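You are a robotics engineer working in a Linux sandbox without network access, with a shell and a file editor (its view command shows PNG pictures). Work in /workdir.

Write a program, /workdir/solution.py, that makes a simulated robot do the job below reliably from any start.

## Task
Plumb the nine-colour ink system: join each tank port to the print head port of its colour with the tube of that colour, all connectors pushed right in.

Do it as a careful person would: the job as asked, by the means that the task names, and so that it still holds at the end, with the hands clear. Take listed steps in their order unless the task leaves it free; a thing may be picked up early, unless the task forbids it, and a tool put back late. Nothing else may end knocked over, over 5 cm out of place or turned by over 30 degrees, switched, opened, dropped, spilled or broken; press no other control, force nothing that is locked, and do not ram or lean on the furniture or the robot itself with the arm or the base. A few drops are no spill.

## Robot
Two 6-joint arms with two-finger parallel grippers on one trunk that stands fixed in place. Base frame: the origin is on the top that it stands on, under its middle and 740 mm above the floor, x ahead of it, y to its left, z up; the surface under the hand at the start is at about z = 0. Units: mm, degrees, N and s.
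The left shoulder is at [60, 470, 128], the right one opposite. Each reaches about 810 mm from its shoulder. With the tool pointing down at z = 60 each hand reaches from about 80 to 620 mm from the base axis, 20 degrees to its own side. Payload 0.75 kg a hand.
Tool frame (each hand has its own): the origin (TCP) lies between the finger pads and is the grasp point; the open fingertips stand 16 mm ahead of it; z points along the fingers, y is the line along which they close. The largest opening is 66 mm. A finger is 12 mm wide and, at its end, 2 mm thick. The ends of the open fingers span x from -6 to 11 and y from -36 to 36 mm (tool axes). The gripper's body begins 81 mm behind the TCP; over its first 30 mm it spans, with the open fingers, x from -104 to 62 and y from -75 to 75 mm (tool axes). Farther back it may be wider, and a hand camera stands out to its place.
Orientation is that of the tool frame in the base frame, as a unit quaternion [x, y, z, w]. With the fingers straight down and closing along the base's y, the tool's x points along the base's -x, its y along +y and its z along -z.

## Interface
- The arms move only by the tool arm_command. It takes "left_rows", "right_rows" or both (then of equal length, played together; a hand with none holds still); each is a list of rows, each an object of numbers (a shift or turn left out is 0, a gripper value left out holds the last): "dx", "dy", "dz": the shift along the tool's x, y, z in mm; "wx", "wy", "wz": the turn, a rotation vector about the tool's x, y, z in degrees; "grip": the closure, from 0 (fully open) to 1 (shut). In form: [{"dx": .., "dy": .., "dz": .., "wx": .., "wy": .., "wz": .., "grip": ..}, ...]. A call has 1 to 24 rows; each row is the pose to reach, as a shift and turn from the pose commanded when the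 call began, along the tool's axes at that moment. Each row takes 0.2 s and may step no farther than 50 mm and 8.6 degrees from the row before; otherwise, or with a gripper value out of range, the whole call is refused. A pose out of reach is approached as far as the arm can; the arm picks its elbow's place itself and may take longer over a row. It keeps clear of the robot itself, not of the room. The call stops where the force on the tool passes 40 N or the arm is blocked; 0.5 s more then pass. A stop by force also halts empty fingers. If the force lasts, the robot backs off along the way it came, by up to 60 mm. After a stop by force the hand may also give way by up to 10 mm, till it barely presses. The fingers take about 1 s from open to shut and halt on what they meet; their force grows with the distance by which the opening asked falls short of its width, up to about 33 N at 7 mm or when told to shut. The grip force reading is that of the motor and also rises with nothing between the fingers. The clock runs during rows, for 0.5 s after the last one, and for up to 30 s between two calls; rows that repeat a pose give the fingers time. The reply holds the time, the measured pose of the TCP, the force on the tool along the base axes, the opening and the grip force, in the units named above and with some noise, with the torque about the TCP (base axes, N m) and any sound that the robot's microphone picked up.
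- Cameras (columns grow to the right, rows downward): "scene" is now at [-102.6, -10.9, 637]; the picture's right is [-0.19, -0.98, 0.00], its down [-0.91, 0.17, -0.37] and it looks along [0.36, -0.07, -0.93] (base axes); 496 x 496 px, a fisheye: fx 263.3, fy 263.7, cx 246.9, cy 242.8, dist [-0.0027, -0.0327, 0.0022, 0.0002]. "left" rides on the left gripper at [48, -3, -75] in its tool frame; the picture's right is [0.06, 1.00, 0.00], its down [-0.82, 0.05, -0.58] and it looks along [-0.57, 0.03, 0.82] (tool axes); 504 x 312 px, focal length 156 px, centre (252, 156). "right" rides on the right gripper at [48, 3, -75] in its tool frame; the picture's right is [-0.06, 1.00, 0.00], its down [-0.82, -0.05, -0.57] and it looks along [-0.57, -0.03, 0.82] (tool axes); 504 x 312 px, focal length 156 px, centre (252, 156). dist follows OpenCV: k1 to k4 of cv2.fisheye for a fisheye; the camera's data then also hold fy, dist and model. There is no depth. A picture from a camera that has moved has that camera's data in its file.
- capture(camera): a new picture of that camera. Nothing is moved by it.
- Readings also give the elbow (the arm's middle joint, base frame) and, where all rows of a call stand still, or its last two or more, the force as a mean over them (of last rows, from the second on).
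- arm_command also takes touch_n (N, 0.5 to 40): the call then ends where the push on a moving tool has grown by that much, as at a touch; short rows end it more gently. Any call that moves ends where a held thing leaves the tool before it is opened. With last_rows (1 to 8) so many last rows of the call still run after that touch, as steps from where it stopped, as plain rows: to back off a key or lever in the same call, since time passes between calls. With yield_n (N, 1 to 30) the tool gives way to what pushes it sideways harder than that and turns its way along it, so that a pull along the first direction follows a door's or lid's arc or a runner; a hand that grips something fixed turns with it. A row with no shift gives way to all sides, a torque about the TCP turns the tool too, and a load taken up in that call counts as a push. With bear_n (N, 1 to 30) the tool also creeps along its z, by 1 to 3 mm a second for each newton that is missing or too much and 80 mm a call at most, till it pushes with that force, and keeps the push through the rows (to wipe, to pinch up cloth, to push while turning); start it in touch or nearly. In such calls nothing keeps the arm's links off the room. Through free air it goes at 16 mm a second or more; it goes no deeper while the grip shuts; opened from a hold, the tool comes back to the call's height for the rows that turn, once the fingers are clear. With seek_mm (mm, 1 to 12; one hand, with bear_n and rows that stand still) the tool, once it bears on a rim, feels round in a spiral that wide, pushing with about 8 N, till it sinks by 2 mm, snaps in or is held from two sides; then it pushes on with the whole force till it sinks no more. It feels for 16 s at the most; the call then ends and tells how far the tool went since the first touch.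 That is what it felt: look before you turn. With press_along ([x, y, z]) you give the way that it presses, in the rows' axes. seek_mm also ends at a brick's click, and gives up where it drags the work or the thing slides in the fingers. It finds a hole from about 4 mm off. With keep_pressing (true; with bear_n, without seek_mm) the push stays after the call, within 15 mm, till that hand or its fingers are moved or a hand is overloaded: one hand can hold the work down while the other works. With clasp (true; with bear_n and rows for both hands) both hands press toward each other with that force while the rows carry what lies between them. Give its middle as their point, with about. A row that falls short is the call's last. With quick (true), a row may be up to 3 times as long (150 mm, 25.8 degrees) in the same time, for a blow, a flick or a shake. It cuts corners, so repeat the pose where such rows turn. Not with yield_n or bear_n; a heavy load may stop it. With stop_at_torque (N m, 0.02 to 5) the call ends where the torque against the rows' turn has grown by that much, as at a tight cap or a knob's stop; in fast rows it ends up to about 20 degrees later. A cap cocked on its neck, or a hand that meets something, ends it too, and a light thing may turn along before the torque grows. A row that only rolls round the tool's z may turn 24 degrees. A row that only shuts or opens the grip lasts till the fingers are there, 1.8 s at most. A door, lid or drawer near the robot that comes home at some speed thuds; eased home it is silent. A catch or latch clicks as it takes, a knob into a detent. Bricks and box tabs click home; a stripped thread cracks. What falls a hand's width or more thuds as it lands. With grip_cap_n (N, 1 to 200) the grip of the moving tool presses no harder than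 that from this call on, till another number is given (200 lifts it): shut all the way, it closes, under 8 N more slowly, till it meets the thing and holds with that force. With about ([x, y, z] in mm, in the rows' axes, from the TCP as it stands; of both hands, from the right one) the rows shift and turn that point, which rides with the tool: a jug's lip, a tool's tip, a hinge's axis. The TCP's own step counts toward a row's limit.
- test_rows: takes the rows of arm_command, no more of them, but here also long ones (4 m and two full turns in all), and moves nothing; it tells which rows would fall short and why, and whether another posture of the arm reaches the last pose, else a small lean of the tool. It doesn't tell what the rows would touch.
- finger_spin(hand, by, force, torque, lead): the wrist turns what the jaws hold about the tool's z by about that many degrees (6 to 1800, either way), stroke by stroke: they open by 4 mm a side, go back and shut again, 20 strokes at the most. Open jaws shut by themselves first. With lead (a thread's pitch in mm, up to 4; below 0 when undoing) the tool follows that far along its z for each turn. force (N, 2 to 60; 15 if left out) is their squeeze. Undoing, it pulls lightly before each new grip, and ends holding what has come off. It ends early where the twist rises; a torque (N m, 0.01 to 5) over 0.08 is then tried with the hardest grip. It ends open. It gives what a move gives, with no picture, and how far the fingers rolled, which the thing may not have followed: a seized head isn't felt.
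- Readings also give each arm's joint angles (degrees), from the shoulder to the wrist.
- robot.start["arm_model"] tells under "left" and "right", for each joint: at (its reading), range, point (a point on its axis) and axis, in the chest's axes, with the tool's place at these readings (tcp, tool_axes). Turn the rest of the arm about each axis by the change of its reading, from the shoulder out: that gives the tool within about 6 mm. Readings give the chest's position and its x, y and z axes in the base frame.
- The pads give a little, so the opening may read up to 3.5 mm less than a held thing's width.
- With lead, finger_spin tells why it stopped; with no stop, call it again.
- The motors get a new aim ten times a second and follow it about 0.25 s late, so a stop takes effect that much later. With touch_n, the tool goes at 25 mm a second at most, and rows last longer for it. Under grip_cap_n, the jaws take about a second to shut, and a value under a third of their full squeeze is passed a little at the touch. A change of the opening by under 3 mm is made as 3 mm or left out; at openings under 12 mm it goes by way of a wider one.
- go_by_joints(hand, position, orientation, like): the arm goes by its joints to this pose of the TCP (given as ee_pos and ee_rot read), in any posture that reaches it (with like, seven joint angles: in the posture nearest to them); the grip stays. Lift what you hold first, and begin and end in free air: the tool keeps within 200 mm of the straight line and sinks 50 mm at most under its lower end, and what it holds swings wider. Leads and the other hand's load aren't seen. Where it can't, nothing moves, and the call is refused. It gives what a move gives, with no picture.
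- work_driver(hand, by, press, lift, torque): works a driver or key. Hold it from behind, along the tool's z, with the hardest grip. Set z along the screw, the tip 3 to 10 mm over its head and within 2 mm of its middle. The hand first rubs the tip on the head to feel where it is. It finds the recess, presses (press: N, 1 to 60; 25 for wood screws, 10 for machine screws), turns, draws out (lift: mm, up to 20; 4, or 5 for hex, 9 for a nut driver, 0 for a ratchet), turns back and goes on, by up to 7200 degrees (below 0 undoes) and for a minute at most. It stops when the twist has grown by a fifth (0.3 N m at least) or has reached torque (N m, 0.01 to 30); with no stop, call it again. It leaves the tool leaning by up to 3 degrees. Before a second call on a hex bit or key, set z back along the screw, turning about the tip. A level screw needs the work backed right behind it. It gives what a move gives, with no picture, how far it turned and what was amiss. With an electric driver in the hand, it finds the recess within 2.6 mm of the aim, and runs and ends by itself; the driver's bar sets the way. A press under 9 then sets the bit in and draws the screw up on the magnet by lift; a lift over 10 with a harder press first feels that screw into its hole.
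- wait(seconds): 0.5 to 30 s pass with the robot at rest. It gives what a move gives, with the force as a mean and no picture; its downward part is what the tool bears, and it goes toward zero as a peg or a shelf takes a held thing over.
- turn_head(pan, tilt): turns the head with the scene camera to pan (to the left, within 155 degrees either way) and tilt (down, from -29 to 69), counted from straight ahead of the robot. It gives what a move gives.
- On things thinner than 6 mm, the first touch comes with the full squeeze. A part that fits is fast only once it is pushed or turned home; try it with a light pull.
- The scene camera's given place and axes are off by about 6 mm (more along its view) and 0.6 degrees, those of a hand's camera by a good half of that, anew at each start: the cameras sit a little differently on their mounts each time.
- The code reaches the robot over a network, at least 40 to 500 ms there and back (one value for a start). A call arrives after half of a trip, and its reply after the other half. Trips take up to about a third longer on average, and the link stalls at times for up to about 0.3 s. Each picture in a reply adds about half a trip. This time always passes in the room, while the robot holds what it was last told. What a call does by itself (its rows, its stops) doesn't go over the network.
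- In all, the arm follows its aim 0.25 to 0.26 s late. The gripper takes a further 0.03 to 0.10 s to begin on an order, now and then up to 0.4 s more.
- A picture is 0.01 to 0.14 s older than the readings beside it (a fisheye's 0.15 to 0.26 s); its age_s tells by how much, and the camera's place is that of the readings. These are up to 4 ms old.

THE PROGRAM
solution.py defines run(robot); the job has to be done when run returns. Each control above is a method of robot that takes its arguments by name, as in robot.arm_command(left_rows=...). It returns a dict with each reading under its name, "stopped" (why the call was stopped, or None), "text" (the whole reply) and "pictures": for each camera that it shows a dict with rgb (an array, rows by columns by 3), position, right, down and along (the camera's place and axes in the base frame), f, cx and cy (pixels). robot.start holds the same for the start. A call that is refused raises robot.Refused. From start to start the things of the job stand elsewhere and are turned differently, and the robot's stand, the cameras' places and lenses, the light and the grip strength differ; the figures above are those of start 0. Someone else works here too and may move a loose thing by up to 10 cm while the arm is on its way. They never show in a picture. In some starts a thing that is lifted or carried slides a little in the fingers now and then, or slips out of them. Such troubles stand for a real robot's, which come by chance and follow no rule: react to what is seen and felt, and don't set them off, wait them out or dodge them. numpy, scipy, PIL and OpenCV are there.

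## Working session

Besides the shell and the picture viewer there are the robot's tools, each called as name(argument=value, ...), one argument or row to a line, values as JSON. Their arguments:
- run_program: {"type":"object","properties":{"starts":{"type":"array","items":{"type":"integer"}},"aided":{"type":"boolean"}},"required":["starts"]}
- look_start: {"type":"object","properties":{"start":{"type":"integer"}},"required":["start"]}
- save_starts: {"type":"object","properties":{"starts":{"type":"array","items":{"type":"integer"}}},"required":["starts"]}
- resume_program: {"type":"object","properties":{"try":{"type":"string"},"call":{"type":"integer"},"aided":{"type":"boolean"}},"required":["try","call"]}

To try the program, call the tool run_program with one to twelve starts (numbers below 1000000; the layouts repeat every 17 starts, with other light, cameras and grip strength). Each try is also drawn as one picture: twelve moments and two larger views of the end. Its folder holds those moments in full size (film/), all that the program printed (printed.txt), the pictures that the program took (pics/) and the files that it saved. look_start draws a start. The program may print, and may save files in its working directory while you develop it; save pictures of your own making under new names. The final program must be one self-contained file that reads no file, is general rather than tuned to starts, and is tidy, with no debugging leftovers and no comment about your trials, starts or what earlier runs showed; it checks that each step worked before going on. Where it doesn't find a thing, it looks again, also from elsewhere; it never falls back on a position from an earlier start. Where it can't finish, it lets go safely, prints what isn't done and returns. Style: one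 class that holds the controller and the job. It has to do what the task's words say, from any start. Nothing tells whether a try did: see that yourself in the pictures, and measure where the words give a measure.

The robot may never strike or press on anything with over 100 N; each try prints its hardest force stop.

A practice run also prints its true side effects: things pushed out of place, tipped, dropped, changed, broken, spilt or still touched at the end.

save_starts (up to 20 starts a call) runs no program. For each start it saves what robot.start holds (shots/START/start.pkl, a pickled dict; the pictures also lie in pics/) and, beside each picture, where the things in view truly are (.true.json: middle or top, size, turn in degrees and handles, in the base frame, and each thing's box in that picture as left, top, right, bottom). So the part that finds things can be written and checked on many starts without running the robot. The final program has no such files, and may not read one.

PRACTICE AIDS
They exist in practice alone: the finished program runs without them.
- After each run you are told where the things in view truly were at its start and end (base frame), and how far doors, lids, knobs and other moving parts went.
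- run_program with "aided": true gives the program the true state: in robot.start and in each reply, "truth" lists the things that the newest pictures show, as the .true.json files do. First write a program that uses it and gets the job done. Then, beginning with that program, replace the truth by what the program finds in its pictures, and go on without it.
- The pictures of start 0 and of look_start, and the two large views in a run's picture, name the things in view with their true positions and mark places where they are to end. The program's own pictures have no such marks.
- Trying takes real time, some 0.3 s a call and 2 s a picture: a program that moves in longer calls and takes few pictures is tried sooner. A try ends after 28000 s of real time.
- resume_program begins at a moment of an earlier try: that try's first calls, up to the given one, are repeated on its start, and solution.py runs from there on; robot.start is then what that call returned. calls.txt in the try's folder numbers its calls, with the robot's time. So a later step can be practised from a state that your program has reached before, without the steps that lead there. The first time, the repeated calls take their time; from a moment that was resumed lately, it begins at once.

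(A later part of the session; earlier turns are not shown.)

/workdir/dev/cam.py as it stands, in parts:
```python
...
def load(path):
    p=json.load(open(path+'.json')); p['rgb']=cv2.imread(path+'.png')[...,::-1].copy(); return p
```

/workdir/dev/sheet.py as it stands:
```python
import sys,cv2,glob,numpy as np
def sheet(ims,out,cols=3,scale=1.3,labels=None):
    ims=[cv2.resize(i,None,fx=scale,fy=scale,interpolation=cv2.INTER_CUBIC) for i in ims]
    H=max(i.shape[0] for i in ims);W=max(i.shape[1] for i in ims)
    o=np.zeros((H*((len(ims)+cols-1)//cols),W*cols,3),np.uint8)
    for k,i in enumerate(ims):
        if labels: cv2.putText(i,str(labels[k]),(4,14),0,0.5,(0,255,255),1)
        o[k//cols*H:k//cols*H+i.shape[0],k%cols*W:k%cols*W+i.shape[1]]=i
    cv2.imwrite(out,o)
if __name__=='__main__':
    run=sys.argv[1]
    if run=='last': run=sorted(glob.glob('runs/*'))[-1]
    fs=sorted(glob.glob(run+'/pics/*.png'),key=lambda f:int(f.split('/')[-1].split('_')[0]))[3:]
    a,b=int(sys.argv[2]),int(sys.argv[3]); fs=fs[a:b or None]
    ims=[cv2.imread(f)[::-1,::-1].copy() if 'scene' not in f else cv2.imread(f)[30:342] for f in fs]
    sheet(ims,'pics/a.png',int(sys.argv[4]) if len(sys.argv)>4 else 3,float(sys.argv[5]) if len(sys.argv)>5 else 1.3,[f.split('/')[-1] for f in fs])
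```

run_program(
  starts=[56,57,58,59,60,61,62,63,64,65,66,67],
)

```text
start 56: the program ran to its end; ended at 927 s after 590 calls; force stops 0; side effects: none; picture: runs/031_start56/film.png
truly, at the start (base frame, mm): yellow ink tube middle [227.0, 45.0, 3.0]; yellow tube connector middle [174.0, 332.0, 6.0], turned 8.0 degrees; yellow tube connector middle [273.0, -245.0, 6.0], turned 10.0 degrees; blue ink tube middle [274.0, 197.0, 4.0]; blue tube connector middle [328.0, 484.0, 6.0], turned -9.0 degrees; blue tube connector middle [234.0, -93.0, 7.0], turned -11.0 degrees; orange ink tube middle [205.0, 170.0, 3.0]; orange tube connector middle [228.0, 461.0, 6.0], turned 0.0 degrees; orange tube connector middle [163.0, -119.0, 6.0], turned -7.0 degrees; black ink tube middle [287.0, 135.0, 3.0]; black tube connector middle [284.0, 428.0, 6.0], turned -4.0 degrees; black tube connector middle [293.0, -158.0, 6.0], turned 1.0 degrees; pink ink tube middle [330.0, 108.0, 3.0]; pink tube connector middle [330.0, 401.0, 6.0], turned 0.0 degrees; pink tube connector middle [330.0, -185.0, 6.0], turned 0.0 degrees; green ink tube middle [360.0, 132.0, 3.0]
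truly, at the end (base frame, mm): yellow ink tube middle [356.0, 49.0, 18.0]; yellow tube connector middle [487.0, 219.0, 40.0], turned -88.0 degrees; blue ink tube middle [383.0, 172.0, 22.0]; blue tube connector middle [488.0, 371.0, 40.0], turned -89.0 degrees; orange ink tube middle [374.0, 9.0, 22.0]; orange tube connector middle [488.0, 181.0, 40.0], turned -89.0 degrees; orange tube connector middle [488.0, -200.0, 40.0], turned -90.0 degrees; black ink tube middle [388.0, 219.0, 22.0]; black tube connector middle [488.0, 447.0, 40.0], turned -87.0 degrees; black tube connector middle [488.0, 10.0, 40.0], turned 92.0 degrees; pink ink tube middle [386.0, 47.0, 20.0]; pink tube connector middle [488.0, 257.0, 40.0], turned -88.0 degrees; green ink tube middle [383.0, 50.0, 16.0]; green tube connector middle [487.0, 143.0, 40.0], turned -90.0 degrees; grey ink tube middle [376.0, 213.0, 14.0]; grey tube connector middle [488.0, 409.0, 40.0], turned -90.0 degrees
All nine tubes are plugged in at both ends.

start 57: the program ran to its end; ended at 948 s after 641 calls; force stops 0; side effects: none; picture: runs/031_start57/film.png
truly, at the start (base frame, mm): yellow ink tube middle [217.0, 28.0, 3.0]; yellow tube connector middle [261.0, -262.0, 6.0], turned 9.0 degrees; blue ink tube middle [241.0, 132.0, 4.0]; blue tube connector middle [242.0, 425.0, 6.0], turned 0.0 degrees; blue tube connector middle [236.0, -161.0, 7.0], turned -8.0 degrees; orange ink tube middle [255.0, 185.0, 3.0]; orange tube connector middle [223.0, 475.0, 7.0], turned 4.0 degrees; orange tube connector middle [273.0, -107.0, 6.0], turned 5.0 degrees; black ink tube middle [226.0, 188.0, 4.0]; black tube connector middle [265.0, 477.0, 6.0], turned -3.0 degrees; black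 tube connector middle [184.0, -102.0, 6.0], turned -4.0 degrees; pink ink tube middle [305.0, 89.0, 3.0]; pink tube connector middle [328.0, 381.0, 6.0], turned -5.0 degrees; pink tube connector middle [281.0, -203.0, 6.0], turned -5.0 degrees; green ink tube middle [360.0, 132.0, 3.0]; green tube connector middle [360.0, 425.0, 6.0], turned 0.0 degrees
truly, at the end (base frame, mm): yellow ink tube middle [354.0, 68.0, 17.0]; yellow tube connector middle [488.0, 219.0, 40.0], turned -88.0 degrees; blue ink tube middle [385.0, 159.0, 22.0]; blue tube connector middle [487.0, 371.0, 40.0], turned -90.0 degrees; orange ink tube middle [374.0, 4.0, 16.0]; orange tube connector middle [487.0, 181.0, 40.0], turned -91.0 degrees; orange tube connector middle [487.0, -200.0, 40.0], turned 91.0 degrees; black ink tube middle [390.0, 216.0, 22.0]; black tube connector middle [488.0, 447.0, 40.0], turned -89.0 degrees; pink ink tube middle [385.0, 45.0, 19.0]; pink tube connector middle [488.0, 257.0, 40.0], turned -89.0 degrees; green ink tube middle [376.0, 54.0, 16.0]; green tube connector middle [488.0, 143.0, 40.0], turned -89.0 degrees; grey ink tube middle [406.0, 176.0, 17.0]; grey tube connector middle [488.0, 409.0, 40.0], turned -90.0 degrees; grey tube connector middle [488.0, 40.0, 40.0], turned 92.0 degrees
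All nine tubes are plugged in at both ends.

start 58: the program ran to its end; ended at 1316 s after 1078 calls; force stops 1, the hardest at 40 N; side effects: none; picture: runs/031_start58/film.png
truly, at the start (base frame, mm): yellow ink tube middle [260.0, 81.0, 3.0]; yellow tube connector middle [215.0, 371.0, 7.0], turned -172.0 degrees; yellow tube connector middle [316.0, -206.0, 7.0], turned 10.0 degrees; blue ink tube middle [188.0, 205.0, 3.0]; blue tube connector middle [214.0, 496.0, 7.0], turned -1.0 degrees; blue tube connector middle [157.0, -87.0, 6.0], turned -6.0 degrees; orange ink tube middle [228.0, 262.0, 3.0]; orange tube connector middle [279.0, 550.0, 6.0], turned -8.0 degrees; orange tube connector middle [175.0, -27.0, 6.0], turned -10.0 degrees; black ink tube middle [265.0, 202.0, 4.0]; black tube connector middle [197.0, 480.0, 7.0], turned 22.0 degrees; black tube connector middle [252.0, -86.0, 7.0], turned -26.0 degrees; pink ink tube middle [321.0, 167.0, 3.0]; pink tube connector middle [316.0, 460.0, 6.0], turned 1.0 degrees; pink tube connector middle [327.0, -126.0, 6.0], turned 1.0 degrees; green ink tube middle [406.0, 93.0, 3.0]
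truly, at the end (base frame, mm): yellow ink tube middle [355.0, 116.0, 16.0]; yellow tube connector middle [488.0, 269.0, 40.0], turned 90.0 degrees; blue ink tube middle [381.0, 216.0, 20.0]; blue tube connector middle [488.0, 421.0, 40.0], turned -90.0 degrees; orange ink tube middle [374.0, 58.0, 18.0]; orange tube connector middle [487.0, 231.0, 40.0], turned -89.0 degrees; black ink tube middle [391.0, 261.0, 26.0]; black tube connector middle [488.0, 497.0, 40.0], turned -90.0 degrees; black tube connector middle [486.0, 60.0, 40.0], turned -88.0 degrees; pink ink tube middle [384.0, 98.0, 19.0]; pink tube connector middle [488.0, 307.0, 40.0], turned -89.0 degrees; green ink tube middle [378.0, 80.0, 18.0]; green tube connector middle [487.0, 193.0, 40.0], turned -90.0 degrees; grey ink tube middle [385.0, 244.0, 15.0]; grey tube connector middle [487.0, 459.0, 40.0], turned -90.0 degrees; grey tube connector middle [487.0, 90.0, 40.0], turned -88.0 degrees
All nine tubes are plugged in at both ends.

start 59: the program ran to its end; ended at 1062 s after 756 calls; force stops 0; side effects: none; picture: runs/031_start59/film.png
truly, at the start (base frame, mm): yellow ink tube middle [195.0, 44.0, 3.0]; yellow tube connector middle [163.0, 336.0, 6.0], turned 6.0 degrees; yellow tube connector middle [227.0, -247.0, 6.0], turned 7.0 degrees; blue ink tube middle [233.0, 132.0, 3.0]; blue tube connector middle [232.0, 425.0, 6.0], turned 0.0 degrees; blue tube connector middle [235.0, -161.0, 6.0], turned 0.0 degrees; orange ink tube middle [295.0, 19.0, 3.0]; orange tube connector middle [275.0, 312.0, 6.0], turned 4.0 degrees; orange tube connector middle [317.0, -273.0, 6.0], turned 3.0 degrees; black ink tube middle [282.0, 196.0, 3.0]; black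 tube connector middle [282.0, 487.0, 6.0], turned 2.0 degrees; black tube connector middle [221.0, -82.0, 7.0], turned -30.0 degrees; pink ink tube middle [297.0, 75.0, 6.0]; pink tube connector middle [250.0, 352.0, 8.0], turned 20.0 degrees; pink tube connector middle [235.0, -203.0, 7.0], turned -23.0 degrees; green ink tube middle [347.0, 181.0, 3.0]
truly, at the end (base frame, mm): yellow ink tube middle [353.0, 66.0, 18.0]; yellow tube connector middle [487.0, 219.0, 40.0], turned -90.0 degrees; blue ink tube middle [380.0, 156.0, 23.0]; blue tube connector middle [487.0, 371.0, 40.0], turned -89.0 degrees; orange ink tube middle [373.0, 4.0, 20.0]; orange tube connector middle [487.0, 181.0, 40.0], turned -90.0 degrees; orange tube connector middle [488.0, -200.0, 40.0], turned 91.0 degrees; black ink tube middle [387.0, 224.0, 19.0]; black tube connector middle [488.0, 446.0, 40.0], turned -87.0 degrees; pink ink tube middle [386.0, 57.0, 21.0]; pink tube connector middle [488.0, 257.0, 40.0], turned -90.0 degrees; green ink tube middle [369.0, 32.0, 14.0]; green tube connector middle [488.0, 143.0, 40.0], turned -91.0 degrees; grey ink tube middle [396.0, 185.0, 16.0]; grey tube connector middle [488.0, 409.0, 40.0], turned -90.0 degrees; grey tube connector middle [488.0, 40.0, 40.0], turned 90.0 degrees
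All nine tubes are plugged in at both ends.

start 60: the program ran to its end; ended at 1099 s after 657 calls; force stops 0; side effects: none; picture: runs/031_start60/film.png
truly, at the start (base frame, mm): yellow ink tube middle [173.0, 125.0, 3.0]; yellow tube connector middle [182.0, 418.0, 6.0], turned -2.0 degrees; yellow tube connector middle [164.0, -168.0, 6.0], turned 1.0 degrees; blue ink tube middle [204.0, 189.0, 3.0]; blue tube connector middle [229.0, 481.0, 6.0], turned -6.0 degrees; blue tube connector middle [209.0, -101.0, 6.0], turned 13.0 degrees; orange ink tube middle [267.0, 97.0, 3.0]; orange tube connector middle [266.0, 390.0, 6.0], turned 0.0 degrees; orange tube connector middle [268.0, -196.0, 6.0], turned 0.0 degrees; black ink tube middle [345.0, 197.0, 3.0]; black tube connector middle [394.0, 486.0, 6.0], turned -10.0 degrees; black tube connector middle [296.0, -92.0, 6.0], turned -8.0 degrees; pink ink tube middle [317.0, 110.0, 3.0]; pink tube connector middle [317.0, 403.0, 6.0], turned 0.0 degrees; pink tube connector middle [315.0, -183.0, 6.0], turned -1.0 degrees; green ink tube middle [356.0, 161.0, 3.0]
truly, at the end (base frame, mm): yellow ink tube middle [354.0, 74.0, 18.0]; yellow tube connector middle [488.0, 219.0, 40.0], turned -90.0 degrees; blue ink tube middle [381.0, 160.0, 19.0]; blue tube connector middle [487.0, 371.0, 40.0], turned -91.0 degrees; orange ink tube middle [371.0, -7.0, 16.0]; orange tube connector middle [488.0, 181.0, 40.0], turned -89.0 degrees; orange tube connector middle [488.0, -200.0, 40.0], turned 91.0 degrees; black ink tube middle [391.0, 213.0, 19.0]; black tube connector middle [488.0, 447.0, 40.0], turned -86.0 degrees; pink ink tube middle [383.0, 51.0, 17.0]; pink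 tube connector middle [488.0, 257.0, 40.0], turned -89.0 degrees; green ink tube middle [388.0, 63.0, 18.0]; green tube connector middle [488.0, 143.0, 40.0], turned -89.0 degrees; grey ink tube middle [384.0, 199.0, 18.0]; grey tube connector middle [488.0, 409.0, 40.0], turned -90.0 degrees; grey tube connector middle [487.0, 40.0, 40.0], turned 91.0 degrees
All nine tubes are plugged in at both ends.

start 61: the program ran to its end; ended at 968 s after 608 calls; force stops 0; side effects: none; picture: runs/031_start61/film.png
truly, at the start (base frame, mm): yellow ink tube middle [141.0, 191.0, 3.0]; yellow tube connector middle [202.0, 478.0, 6.0], turned -12.0 degrees; yellow tube connector middle [80.0, -95.0, 6.0], turned -12.0 degrees; blue ink tube middle [206.0, 197.0, 3.0]; blue tube connector middle [242.0, 488.0, 6.0], turned -7.0 degrees; blue tube connector middle [169.0, -94.0, 6.0], turned -7.0 degrees; orange ink tube middle [257.0, 75.0, 3.0]; orange tube connector middle [274.0, 367.0, 6.0], turned -3.0 degrees; orange tube connector middle [241.0, -218.0, 6.0], turned -3.0 degrees; black ink tube middle [287.0, 140.0, 3.0]; black tube connector middle [284.0, 433.0, 6.0], turned 0.0 degrees; black tube connector middle [289.0, -153.0, 6.0], turned 0.0 degrees; pink ink tube middle [306.0, 68.0, 4.0]; pink tube connector middle [221.0, 341.0, 10.0], turned 32.0 degrees; pink tube connector middle [323.0, -222.0, 6.0], turned 0.0 degrees; green ink tube middle [360.0, 205.0, 3.0]
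truly, at the end (base frame, mm): yellow ink tube middle [354.0, 76.0, 19.0]; yellow tube connector middle [488.0, 219.0, 40.0], turned -91.0 degrees; blue ink tube middle [380.0, 162.0, 24.0]; blue tube connector middle [488.0, 371.0, 40.0], turned -90.0 degrees; orange ink tube middle [379.0, -6.0, 17.0]; orange tube connector middle [488.0, 181.0, 40.0], turned -90.0 degrees; orange tube connector middle [488.0, -200.0, 40.0], turned 91.0 degrees; black ink tube middle [387.0, 223.0, 22.0]; black tube connector middle [488.0, 447.0, 40.0], turned -89.0 degrees; black tube connector middle [488.0, 10.0, 40.0], turned 92.0 degrees; pink ink tube middle [387.0, 45.0, 22.0]; pink tube connector middle [488.0, 257.0, 40.0], turned -89.0 degrees; pink tube connector middle [488.0, -170.0, 40.0], turned -91.0 degrees; green ink tube middle [381.0, 57.0, 18.0]; green tube connector middle [487.0, 143.0, 40.0], turned -90.0 degrees; grey ink tube middle [378.0, 197.0, 17.0]
All nine tubes are plugged in at both ends.

start 62: the program ran to its end; ended at 796 s after 610 calls; force stops 0; side effects: none; picture: runs/031_start62/film.png
truly, at the start (base frame, mm): yellow ink tube middle [195.0, 169.0, 3.0]; yellow tube connector middle [186.0, 461.0, 6.0], turned -1.0 degrees; yellow tube connector middle [202.0, -122.0, 6.0], turned -2.0 degrees; blue ink tube middle [232.0, 72.0, 3.0]; blue tube connector middle [225.0, 365.0, 7.0], turned 1.0 degrees; blue tube connector middle [235.0, -221.0, 6.0], turned 1.0 degrees; orange ink tube middle [198.0, 155.0, 3.0]; orange tube connector middle [250.0, 443.0, 6.0], turned -10.0 degrees; orange tube connector middle [139.0, -132.0, 6.0], turned -11.0 degrees; black ink tube middle [292.0, 134.0, 3.0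]; black tube connector middle [297.0, 427.0, 6.0], turned -1.0 degrees; black tube connector middle [286.0, -159.0, 6.0], turned -1.0 degrees; pink ink tube middle [321.0, 64.0, 3.0]; pink tube connector middle [331.0, 356.0, 6.0], turned -2.0 degrees; pink tube connector middle [311.0, -229.0, 6.0], turned -2.0 degrees; green ink tube middle [358.0, 179.0, 3.0]
truly, at the end (base frame, mm): yellow ink tube middle [353.0, 66.0, 18.0]; yellow tube connector middle [488.0, 219.0, 40.0], turned -89.0 degrees; blue ink tube middle [381.0, 150.0, 22.0]; blue tube connector middle [487.0, 371.0, 40.0], turned -89.0 degrees; orange ink tube middle [382.0, 21.0, 20.0]; orange tube connector middle [488.0, 181.0, 40.0], turned -89.0 degrees; orange tube connector middle [488.0, -200.0, 40.0], turned 91.0 degrees; black ink tube middle [388.0, 224.0, 22.0]; black tube connector middle [488.0, 447.0, 40.0], turned -89.0 degrees; pink ink tube middle [384.0, 57.0, 19.0]; pink tube connector middle [487.0, 257.0, 40.0], turned -88.0 degrees; green ink tube middle [373.0, 37.0, 15.0]; green tube connector middle [488.0, 143.0, 40.0], turned -90.0 degrees; grey ink tube middle [393.0, 184.0, 16.0]; grey tube connector middle [487.0, 409.0, 40.0], turned -89.0 degrees; grey tube connector middle [488.0, 40.0, 40.0], turned 88.0 degrees
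All nine tubes are plugged in at both ends.

start 63: the program ran to its end; ended at 1045 s after 717 calls; force stops 0; side effects: none; picture: runs/031_start63/film.png
truly, at the start (base frame, mm): yellow ink tube middle [188.0, 69.0, 3.0]; yellow tube connector middle [230.0, -219.0, 6.0], turned 9.0 degrees; blue ink tube middle [226.0, 181.0, 3.0]; blue tube connector middle [273.0, 467.0, 6.0], turned -12.0 degrees; blue tube connector middle [155.0, -99.0, 6.0], turned -7.0 degrees; orange ink tube middle [261.0, 93.0, 3.0]; orange tube connector middle [256.0, 385.0, 11.0], turned 12.0 degrees; orange tube connector middle [265.0, -200.0, 6.0], turned 1.0 degrees; black ink tube middle [349.0, 24.0, 3.0]; black tube connector middle [308.0, 314.0, 7.0], turned 4.0 degrees; black tube connector middle [387.0, -267.0, 6.0], turned 8.0 degrees; pink ink tube middle [316.0, 112.0, 3.0]; pink tube connector middle [327.0, 404.0, 6.0], turned 2.0 degrees; pink tube connector middle [309.0, -180.0, 6.0], turned -2.0 degrees; green ink tube middle [411.0, 208.0, 5.0]; green tube connector middle [438.0, 491.0, 6.0], turned -2.0 degrees
truly, at the end (base frame, mm): yellow ink tube middle [353.0, 65.0, 18.0]; yellow tube connector middle [488.0, 219.0, 40.0], turned -89.0 degrees; blue ink tube middle [381.0, 160.0, 23.0]; blue tube connector middle [488.0, 371.0, 40.0], turned -88.0 degrees; orange ink tube middle [384.0, 21.0, 20.0]; orange tube connector middle [488.0, 181.0, 40.0], turned -90.0 degrees; orange tube connector middle [488.0, -200.0, 40.0], turned 89.0 degrees; black ink tube middle [404.0, 209.0, 23.0]; black tube connector middle [487.0, 447.0, 40.0], turned -90.0 degrees; black tube connector middle [485.0, 10.0, 40.0], turned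 92.0 degrees; pink ink tube middle [387.0, 48.0, 18.0]; pink tube connector middle [488.0, 257.0, 40.0], turned -90.0 degrees; green ink tube middle [402.0, 66.0, 23.0]; green tube connector middle [488.0, 143.0, 40.0], turned -92.0 degrees; grey ink tube middle [391.0, 187.0, 15.0]; grey tube connector middle [488.0, 409.0, 40.0], turned -89.0 degrees
All nine tubes are plugged in at both ends.

start 64: the program ran to its end; ended at 970 s after 641 calls; force stops 0; side effects: none; picture: runs/031_start64/film.png
truly, at the start (base frame, mm): yellow ink tube middle [170.0, 188.0, 3.0]; yellow tube connector middle [177.0, 481.0, 6.0], turned -1.0 degrees; yellow tube connector middle [164.0, -105.0, 6.0], turned -1.0 degrees; blue ink tube middle [220.0, 158.0, 3.0]; blue tube connector middle [214.0, 451.0, 6.0], turned 1.0 degrees; blue tube connector middle [226.0, -135.0, 6.0], turned 1.0 degrees; orange ink tube middle [276.0, 33.0, 3.0]; orange tube connector middle [255.0, 325.0, 6.0], turned 4.0 degrees; orange tube connector middle [300.0, -259.0, 6.0], turned 5.0 degrees; black ink tube middle [299.0, 95.0, 3.0]; black tube connector middle [296.0, 388.0, 6.0], turned 0.0 degrees; black tube connector middle [314.0, -197.0, 6.0], turned 6.0 degrees; pink ink tube middle [350.0, 40.0, 3.0]; pink tube connector middle [334.0, 332.0, 6.0], turned 3.0 degrees; pink tube connector middle [365.0, -253.0, 6.0], turned 5.0 degrees; green ink tube middle [341.0, 216.0, 4.0]
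truly, at the end (base frame, mm): yellow ink tube middle [353.0, 66.0, 18.0]; yellow tube connector middle [488.0, 219.0, 40.0], turned -89.0 degrees; blue ink tube middle [381.0, 159.0, 23.0]; blue tube connector middle [488.0, 371.0, 40.0], turned -88.0 degrees; orange ink tube middle [370.0, -6.0, 17.0]; orange tube connector middle [488.0, 181.0, 40.0], turned -90.0 degrees; orange tube connector middle [488.0, -200.0, 40.0], turned 93.0 degrees; black ink tube middle [388.0, 226.0, 21.0]; black tube connector middle [488.0, 447.0, 40.0], turned -85.0 degrees; black tube connector middle [488.0, 10.0, 40.0], turned 91.0 degrees; pink ink tube middle [389.0, 58.0, 17.0]; pink tube connector middle [487.0, 257.0, 40.0], turned -91.0 degrees; green ink tube middle [373.0, 52.0, 17.0]; green tube connector middle [488.0, 143.0, 40.0], turned -89.0 degrees; grey ink tube middle [406.0, 175.0, 18.0]; grey tube connector middle [488.0, 409.0, 40.0], turned -90.0 degrees
All nine tubes are plugged in at both ends.

start 65: the program ran to its end; ended at 1115 s after 691 calls; force stops 0; side effects: none; picture: runs/031_start65/film.png
truly, at the start (base frame, mm): yellow ink tube middle [224.0, 32.0, 3.0]; yellow tube connector middle [166.0, 318.0, 7.0], turned 11.0 degrees; yellow tube connector middle [293.0, -252.0, 6.0], turned 12.0 degrees; blue ink tube middle [182.0, 142.0, 3.0]; blue tube connector middle [187.0, 435.0, 6.0], turned 0.0 degrees; blue tube connector middle [178.0, -151.0, 7.0], turned 0.0 degrees; orange ink tube middle [236.0, 121.0, 4.0]; orange tube connector middle [255.0, 410.0, 6.0], turned -1.0 degrees; orange tube connector middle [136.0, -138.0, 7.0], turned -56.0 degrees; black ink tube middle [308.0, 172.0, 3.0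]; black tube connector middle [304.0, 465.0, 6.0], turned 1.0 degrees; black tube connector middle [311.0, -121.0, 6.0], turned 1.0 degrees; pink ink tube middle [346.0, 34.0, 3.0]; pink tube connector middle [320.0, 326.0, 6.0], turned 6.0 degrees; pink tube connector middle [384.0, -256.0, 6.0], turned 6.0 degrees; green ink tube middle [376.0, 85.0, 3.0]
truly, at the end (base frame, mm): yellow ink tube middle [356.0, 54.0, 17.0]; yellow tube connector middle [488.0, 219.0, 40.0], turned -87.0 degrees; blue ink tube middle [385.0, 146.0, 23.0]; blue tube connector middle [488.0, 371.0, 40.0], turned -89.0 degrees; orange ink tube middle [390.0, 26.0, 25.0]; orange tube connector middle [488.0, 181.0, 40.0], turned -89.0 degrees; black ink tube middle [389.0, 225.0, 19.0]; black tube connector middle [488.0, 447.0, 40.0], turned -87.0 degrees; black tube connector middle [488.0, 10.0, 40.0], turned 88.0 degrees; pink ink tube middle [385.0, 50.0, 17.0]; pink tube connector middle [488.0, 257.0, 40.0], turned -90.0 degrees; green ink tube middle [384.0, 47.0, 14.0]; green tube connector middle [488.0, 143.0, 40.0], turned -88.0 degrees; grey ink tube middle [394.0, 182.0, 17.0]; grey tube connector middle [487.0, 409.0, 40.0], turned -89.0 degrees; grey tube connector middle [488.0, 40.0, 40.0], turned 90.0 degrees
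All nine tubes are plugged in at both ends.

start 66: the program ran to its end; ended at 916 s after 638 calls; force stops 0; side effects: none; picture: runs/031_start66/film.png
truly, at the start (base frame, mm): yellow ink tube middle [227.0, 12.0, 3.0]; yellow tube connector middle [234.0, 304.0, 6.0], turned -12.0 degrees; yellow tube connector middle [244.0, -280.0, 6.0], turned 4.0 degrees; blue ink tube middle [191.0, 139.0, 3.0]; blue tube connector middle [192.0, 432.0, 6.0], turned 1.0 degrees; blue tube connector middle [188.0, -154.0, 6.0], turned 0.0 degrees; orange ink tube middle [171.0, 205.0, 3.0]; orange tube connector middle [211.0, 493.0, 6.0], turned -3.0 degrees; orange tube connector middle [158.0, -85.0, 6.0], turned -4.0 degrees; black ink tube middle [280.0, 149.0, 3.0]; black tube connector middle [260.0, 441.0, 6.0], turned 4.0 degrees; black tube connector middle [316.0, -141.0, 7.0], turned 9.0 degrees; pink ink tube middle [303.0, 66.0, 3.0]; pink tube connector middle [321.0, 358.0, 6.0], turned -4.0 degrees; pink tube connector middle [284.0, -227.0, 6.0], turned -4.0 degrees; green ink tube middle [359.0, 158.0, 3.0]
truly, at the end (base frame, mm): yellow ink tube middle [354.0, 65.0, 15.0]; yellow tube connector middle [488.0, 219.0, 40.0], turned -87.0 degrees; blue ink tube middle [382.0, 156.0, 25.0]; blue tube connector middle [488.0, 371.0, 40.0], turned -89.0 degrees; orange ink tube middle [370.0, -6.0, 17.0]; orange tube connector middle [488.0, 181.0, 40.0], turned -91.0 degrees; orange tube connector middle [488.0, -200.0, 40.0], turned 95.0 degrees; black ink tube middle [392.0, 213.0, 21.0]; black tube connector middle [487.0, 447.0, 40.0], turned -89.0 degrees; pink ink tube middle [394.0, 57.0, 16.0]; pink tube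 connector middle [488.0, 257.0, 40.0], turned -91.0 degrees; green ink tube middle [373.0, 44.0, 14.0]; green tube connector middle [488.0, 143.0, 40.0], turned -88.0 degrees; grey ink tube middle [396.0, 197.0, 17.0]; grey tube connector middle [488.0, 409.0, 40.0], turned -90.0 degrees; grey tube connector middle [488.0, 40.0, 40.0], turned 90.0 degrees
All nine tubes are plugged in at both ends.

start 67: the program ran to its end; ended at 1136 s after 755 calls; force stops 0; side effects: none; picture: runs/031_start67/film.png
truly, at the start (base frame, mm): yellow ink tube middle [162.0, 188.0, 3.0]; yellow tube connector middle [134.0, -104.0, 6.0], turned -5.0 degrees; blue ink tube middle [232.0, 89.0, 3.0]; blue tube connector middle [230.0, 382.0, 6.0], turned 1.0 degrees; blue tube connector middle [235.0, -204.0, 6.0], turned 1.0 degrees; orange ink tube middle [274.0, 193.0, 3.0]; orange tube connector middle [275.0, 486.0, 6.0], turned -2.0 degrees; orange tube connector middle [272.0, -100.0, 6.0], turned 0.0 degrees; black ink tube middle [285.0, 130.0, 3.0]; black tube connector middle [286.0, 423.0, 6.0], turned -2.0 degrees; black tube connector middle [288.0, -163.0, 6.0], turned 1.0 degrees; pink ink tube middle [333.0, 185.0, 3.0]; pink tube connector middle [348.0, 478.0, 6.0], turned -3.0 degrees; pink tube connector middle [318.0, -107.0, 6.0], turned -3.0 degrees; green ink tube middle [394.0, 192.0, 3.0]; green tube connector middle [422.0, 484.0, 6.0], turned -6.0 degrees
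truly, at the end (base frame, mm): yellow ink tube middle [353.0, 70.0, 17.0]; yellow tube connector middle [488.0, 219.0, 40.0], turned -86.0 degrees; blue ink tube middle [380.0, 157.0, 18.0]; blue tube connector middle [488.0, 371.0, 40.0], turned -85.0 degrees; orange ink tube middle [382.0, 18.0, 17.0]; orange tube connector middle [488.0, 181.0, 40.0], turned -89.0 degrees; orange tube connector middle [488.0, -200.0, 40.0], turned 93.0 degrees; black ink tube middle [392.0, 212.0, 20.0]; black tube connector middle [488.0, 447.0, 40.0], turned -90.0 degrees; black tube connector middle [488.0, 10.0, 40.0], turned 92.0 degrees; pink ink tube middle [387.0, 55.0, 19.0]; pink tube connector middle [488.0, 257.0, 40.0], turned -87.0 degrees; green ink tube middle [389.0, 63.0, 18.0]; green tube connector middle [488.0, 143.0, 40.0], turned -90.0 degrees; grey ink tube middle [394.0, 185.0, 15.0]; grey tube connector middle [488.0, 409.0, 40.0], turned -89.0 degrees
All nine tubes are plugged in at both ends.
```

```bash
cd /workdir/runs; ls 031_start63 031_start63/film; ls 031_start63/pics | tail -8; ls 031_start63/pics | wc -l; tail -50 031_start63/calls.txt | tr '\n' ';'; echo; cat 031_start63/printed.txt
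```

```text
031_start63:
calls.txt
film
film.png
pics
printed.txt
solution.py

031_start63/film:
00_0s.png
01_37s.png
02_80s.png
03_117s.png
04_168s.png
05_235s.png
06_365s.png
07_505s.png
08_661s.png
09_772s.png
10_902s.png
11_1045s.png
746_right.json
746_right.png
756_right.json
756_right.png
769_left.json
769_left.png
772_right.json
772_right.png
282
668 968.6 s arm_command;669 973.6 s arm_command;670 974.9 s arm_command;671 976.1 s arm_command;672 976.2 s capture;673 978.2 s arm_command;674 979.5 s arm_command;675 980.7 s arm_command;676 981.9 s arm_command;677 983.4 s arm_command;678 984.8 s arm_command;679 986.2 s arm_command;680 987.7 s arm_command;681 988.5 s arm_command;682 990.4 s arm_command;683 991.6 s arm_command;684 994.6 s arm_command;685 996.5 s arm_command;686 996.6 s capture;687 998.8 s arm_command;688 998.9 s capture;689 1003.0 s arm_command;690 1003.2 s capture;691 1004.9 s arm_command;692 1006.1 s arm_command;693 1007.4 s arm_command;694 1008.2 s arm_command;695 1009.2 s arm_command;696 1010.9 s arm_command;697 1014.7 s arm_command;698 1015.9 s arm_command;699 1017.1 s arm_command;700 1017.2 s capture;701 1019.1 s arm_command;702 1020.4 s arm_command;703 1021.6 s arm_command;704 1022.8 s arm_command;705 1024.3 s arm_command;706 1025.7 s arm_command;707 1027.1 s arm_command;708 1028.0 s arm_command;709 1029.3 s arm_command;710 1030.5 s arm_command;711 1033.2 s arm_command;712 1036.0 s arm_command;713 1036.2 s capture;714 1038.9 s arm_command;715 1041.8 s arm_command;716 1041.9 s capture;717 1044.7 s arm_command;
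All nine tubes are plugged in at both ends.
```

View /workdir/runs/031_start63/film.png

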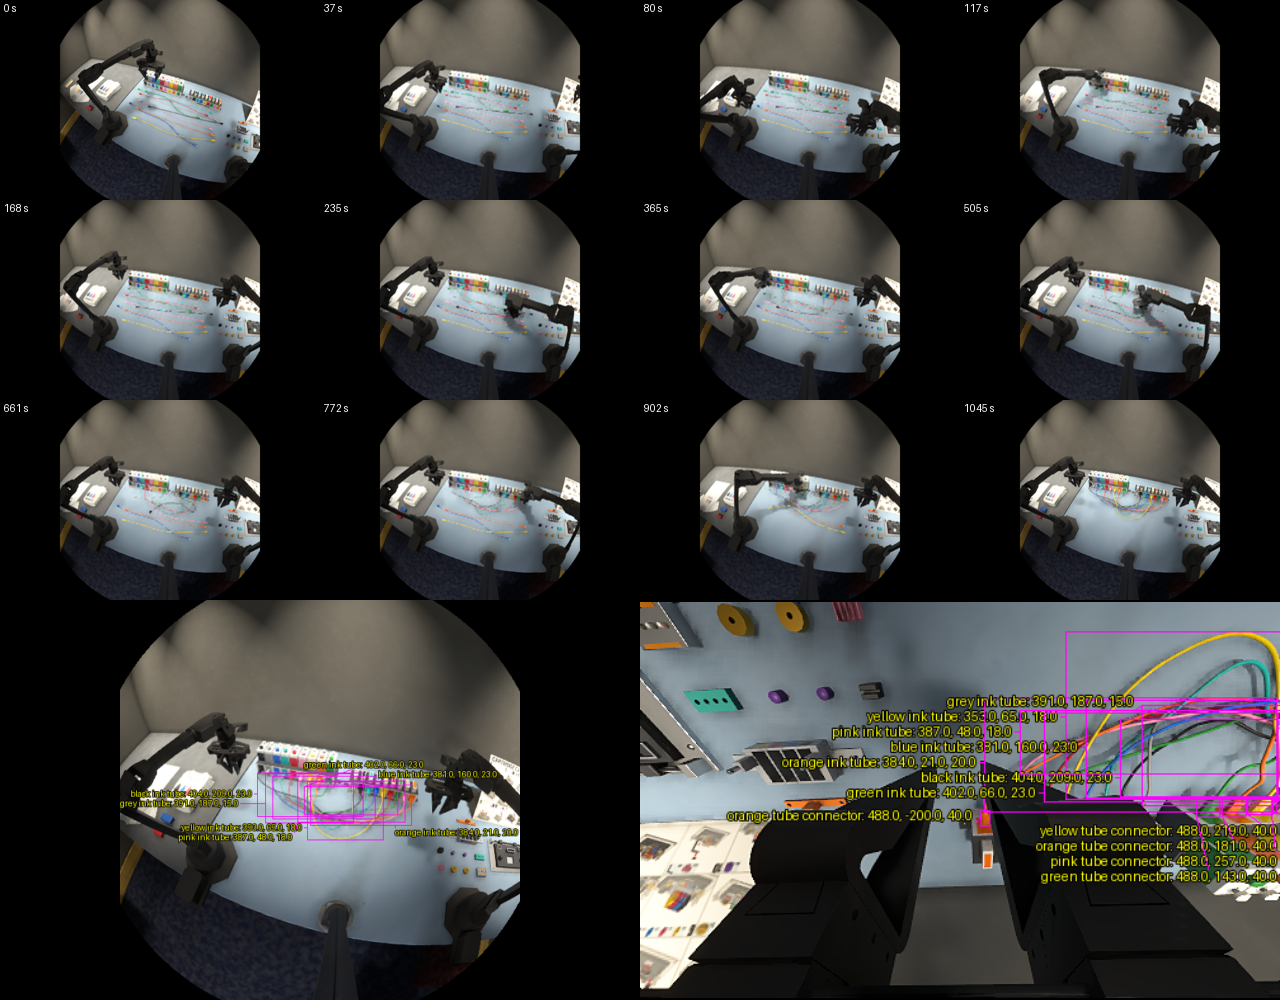

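```bash
cd /workdir/dev; cat > ev.py <<'E'
import glob,cv2,numpy as np,sys
from sheet import sheet
side=sys.argv[2]; ims=[];L=[]
for r in sorted(glob.glob('/workdir/runs/'+sys.argv[1])):
    f=sorted(glob.glob(r+'/pics/*_%s.png'%side),key=lambda f:int(f.split('/')[-1].split('_')[0]))[-1]
    im=cv2.imread(f); x0,x1=(140,370) if side=='right' else (100,400)
    c=im[60:135,x0:x1].astype(np.float32); c=(255*(c/np.percentile(c,99.5)).clip(0,1)**.8).astype(np.uint8)
    k=900/(x1-x0)
    ims.append(cv2.resize(c,None,fx=k,fy=k,interpolation=cv2.INTER_CUBIC)); L.append(r[-2:]+' '+f.split('/')[-1])
sheet(ims,'/workdir/pics/a.png',2,1,L)
E
python3 ev.py '031_start*' right
```

```text
(no output)
```

View /workdir/pics/a.png

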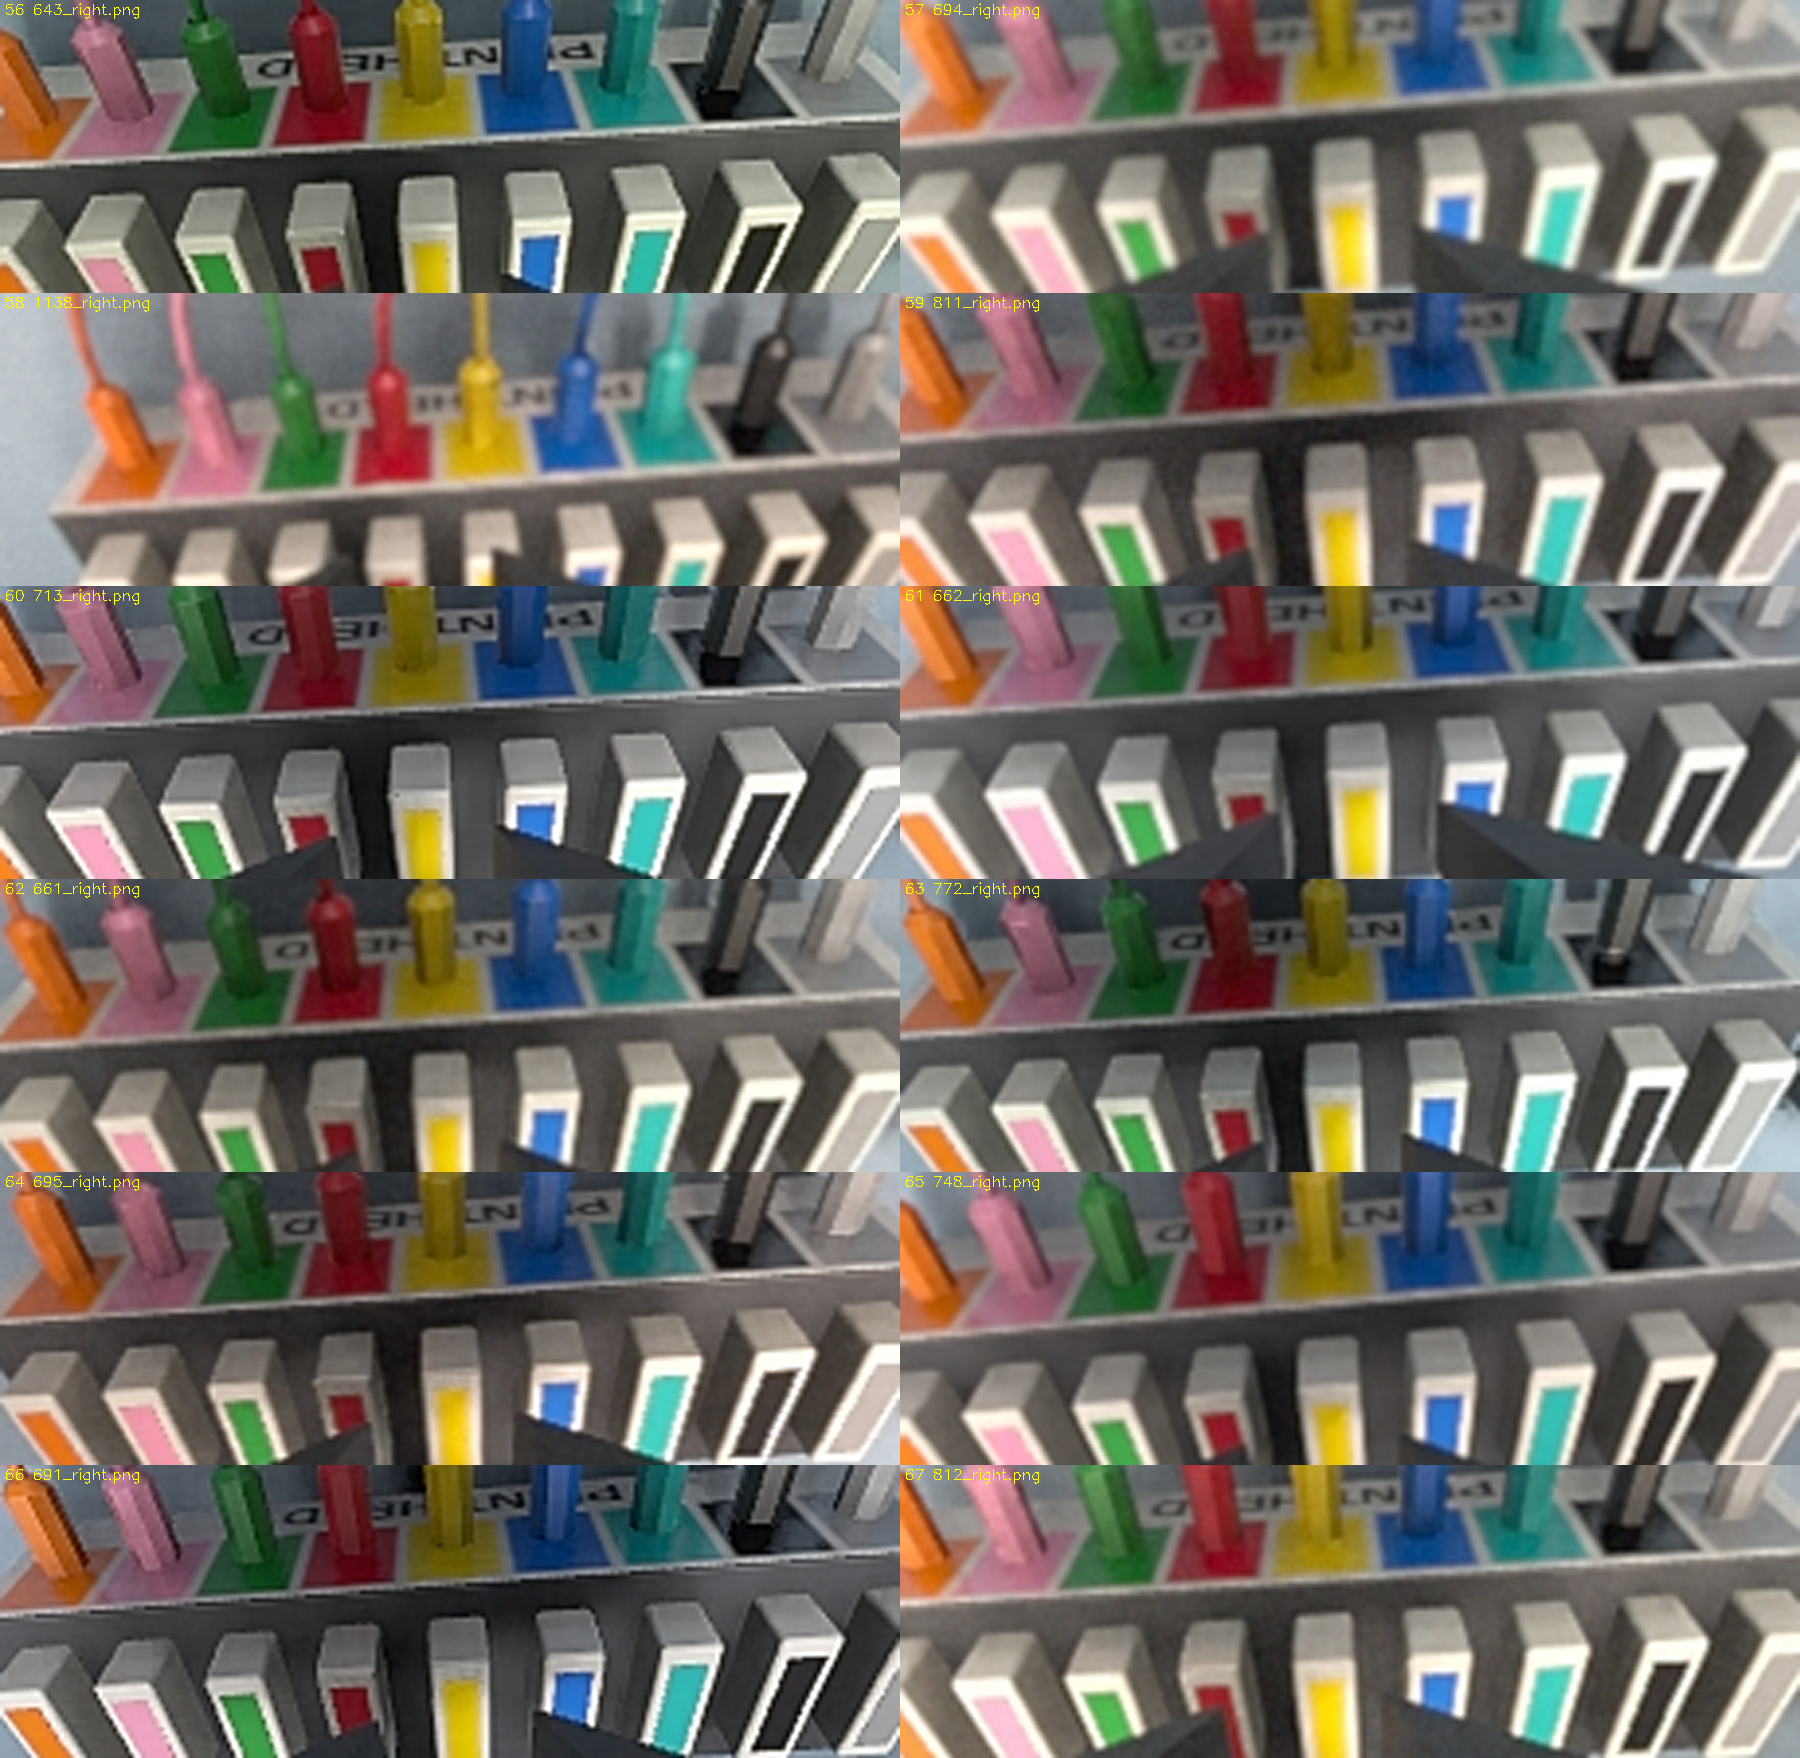

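```bash
cd /workdir/dev; sed -i 's/x0,x1=(140,370) if side==.right. else (100,400)/x0,x1=(125,385) if side=="right" else (95,415)/; s/im\[60:135/im[40:110/' ev.py; python3 ev.py '031_start*' left; cp ../pics/a.png ../pics/b.png
cat > tr.py <<'E'
import glob,cv2,json,numpy as np,sys
from sheet import sheet
r='/workdir/runs/031_start'+sys.argv[1]; P=np.array([492,float(sys.argv[2]),40]); ims=[];L=[]
for f in sorted(glob.glob(r+'/pics/*_*t.json'),key=lambda f:int(f.split('/')[-1].split('_')[0])):
    j=json.load(open(f)); 
    if len(ims)==0 and not L: pass
    c=j.get('camera',j) if isinstance(j.get('camera',j),dict) else j
    d=P-np.array(c['position']); A=np.array([c['right'],c['down'],c['along']]); v=A@d
    if v[2]<20 or np.linalg.norm(d)>float(sys.argv[3]): continue
    u=v[:2]/v[2]*c['f']+[c['cx'],c['cy']]
    if not(10<u[0]<494 and 10<u[1]<300): continue
    im=cv2.imread(f[:-4]+'png'); k=v[2]/c['f']*2.6
    M=np.array([[k,0,110-k*u[0]],[0,k,110-k*u[1]]])
    o=cv2.warpAffine(im,M,(220,220),flags=cv2.INTER_CUBIC).astype(np.float32)
    ims.append((255*(o/np.percentile(o,99.5)).clip(0,1)**.7).astype(np.uint8)); L.append(f.split('/')[-1][:-5])
sheet(ims[:48],'/workdir/pics/a.png',8,1,L); print(len(ims))
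E
cat ../runs/031_start63/pics/772_right.json | head -c 600; python3 tr.py 63 10 230
```

```text
{"position": [407.3, -73.7, 229.0], "right": [0.0368, 0.999, 0.0283], "down": [0.6293, -0.0451, 0.7758], "along": [0.7762, -0.0107, -0.6304], "f": 156.2, "cx": 252.0, "cy": 156.0, "age_s": 0.046}24
```

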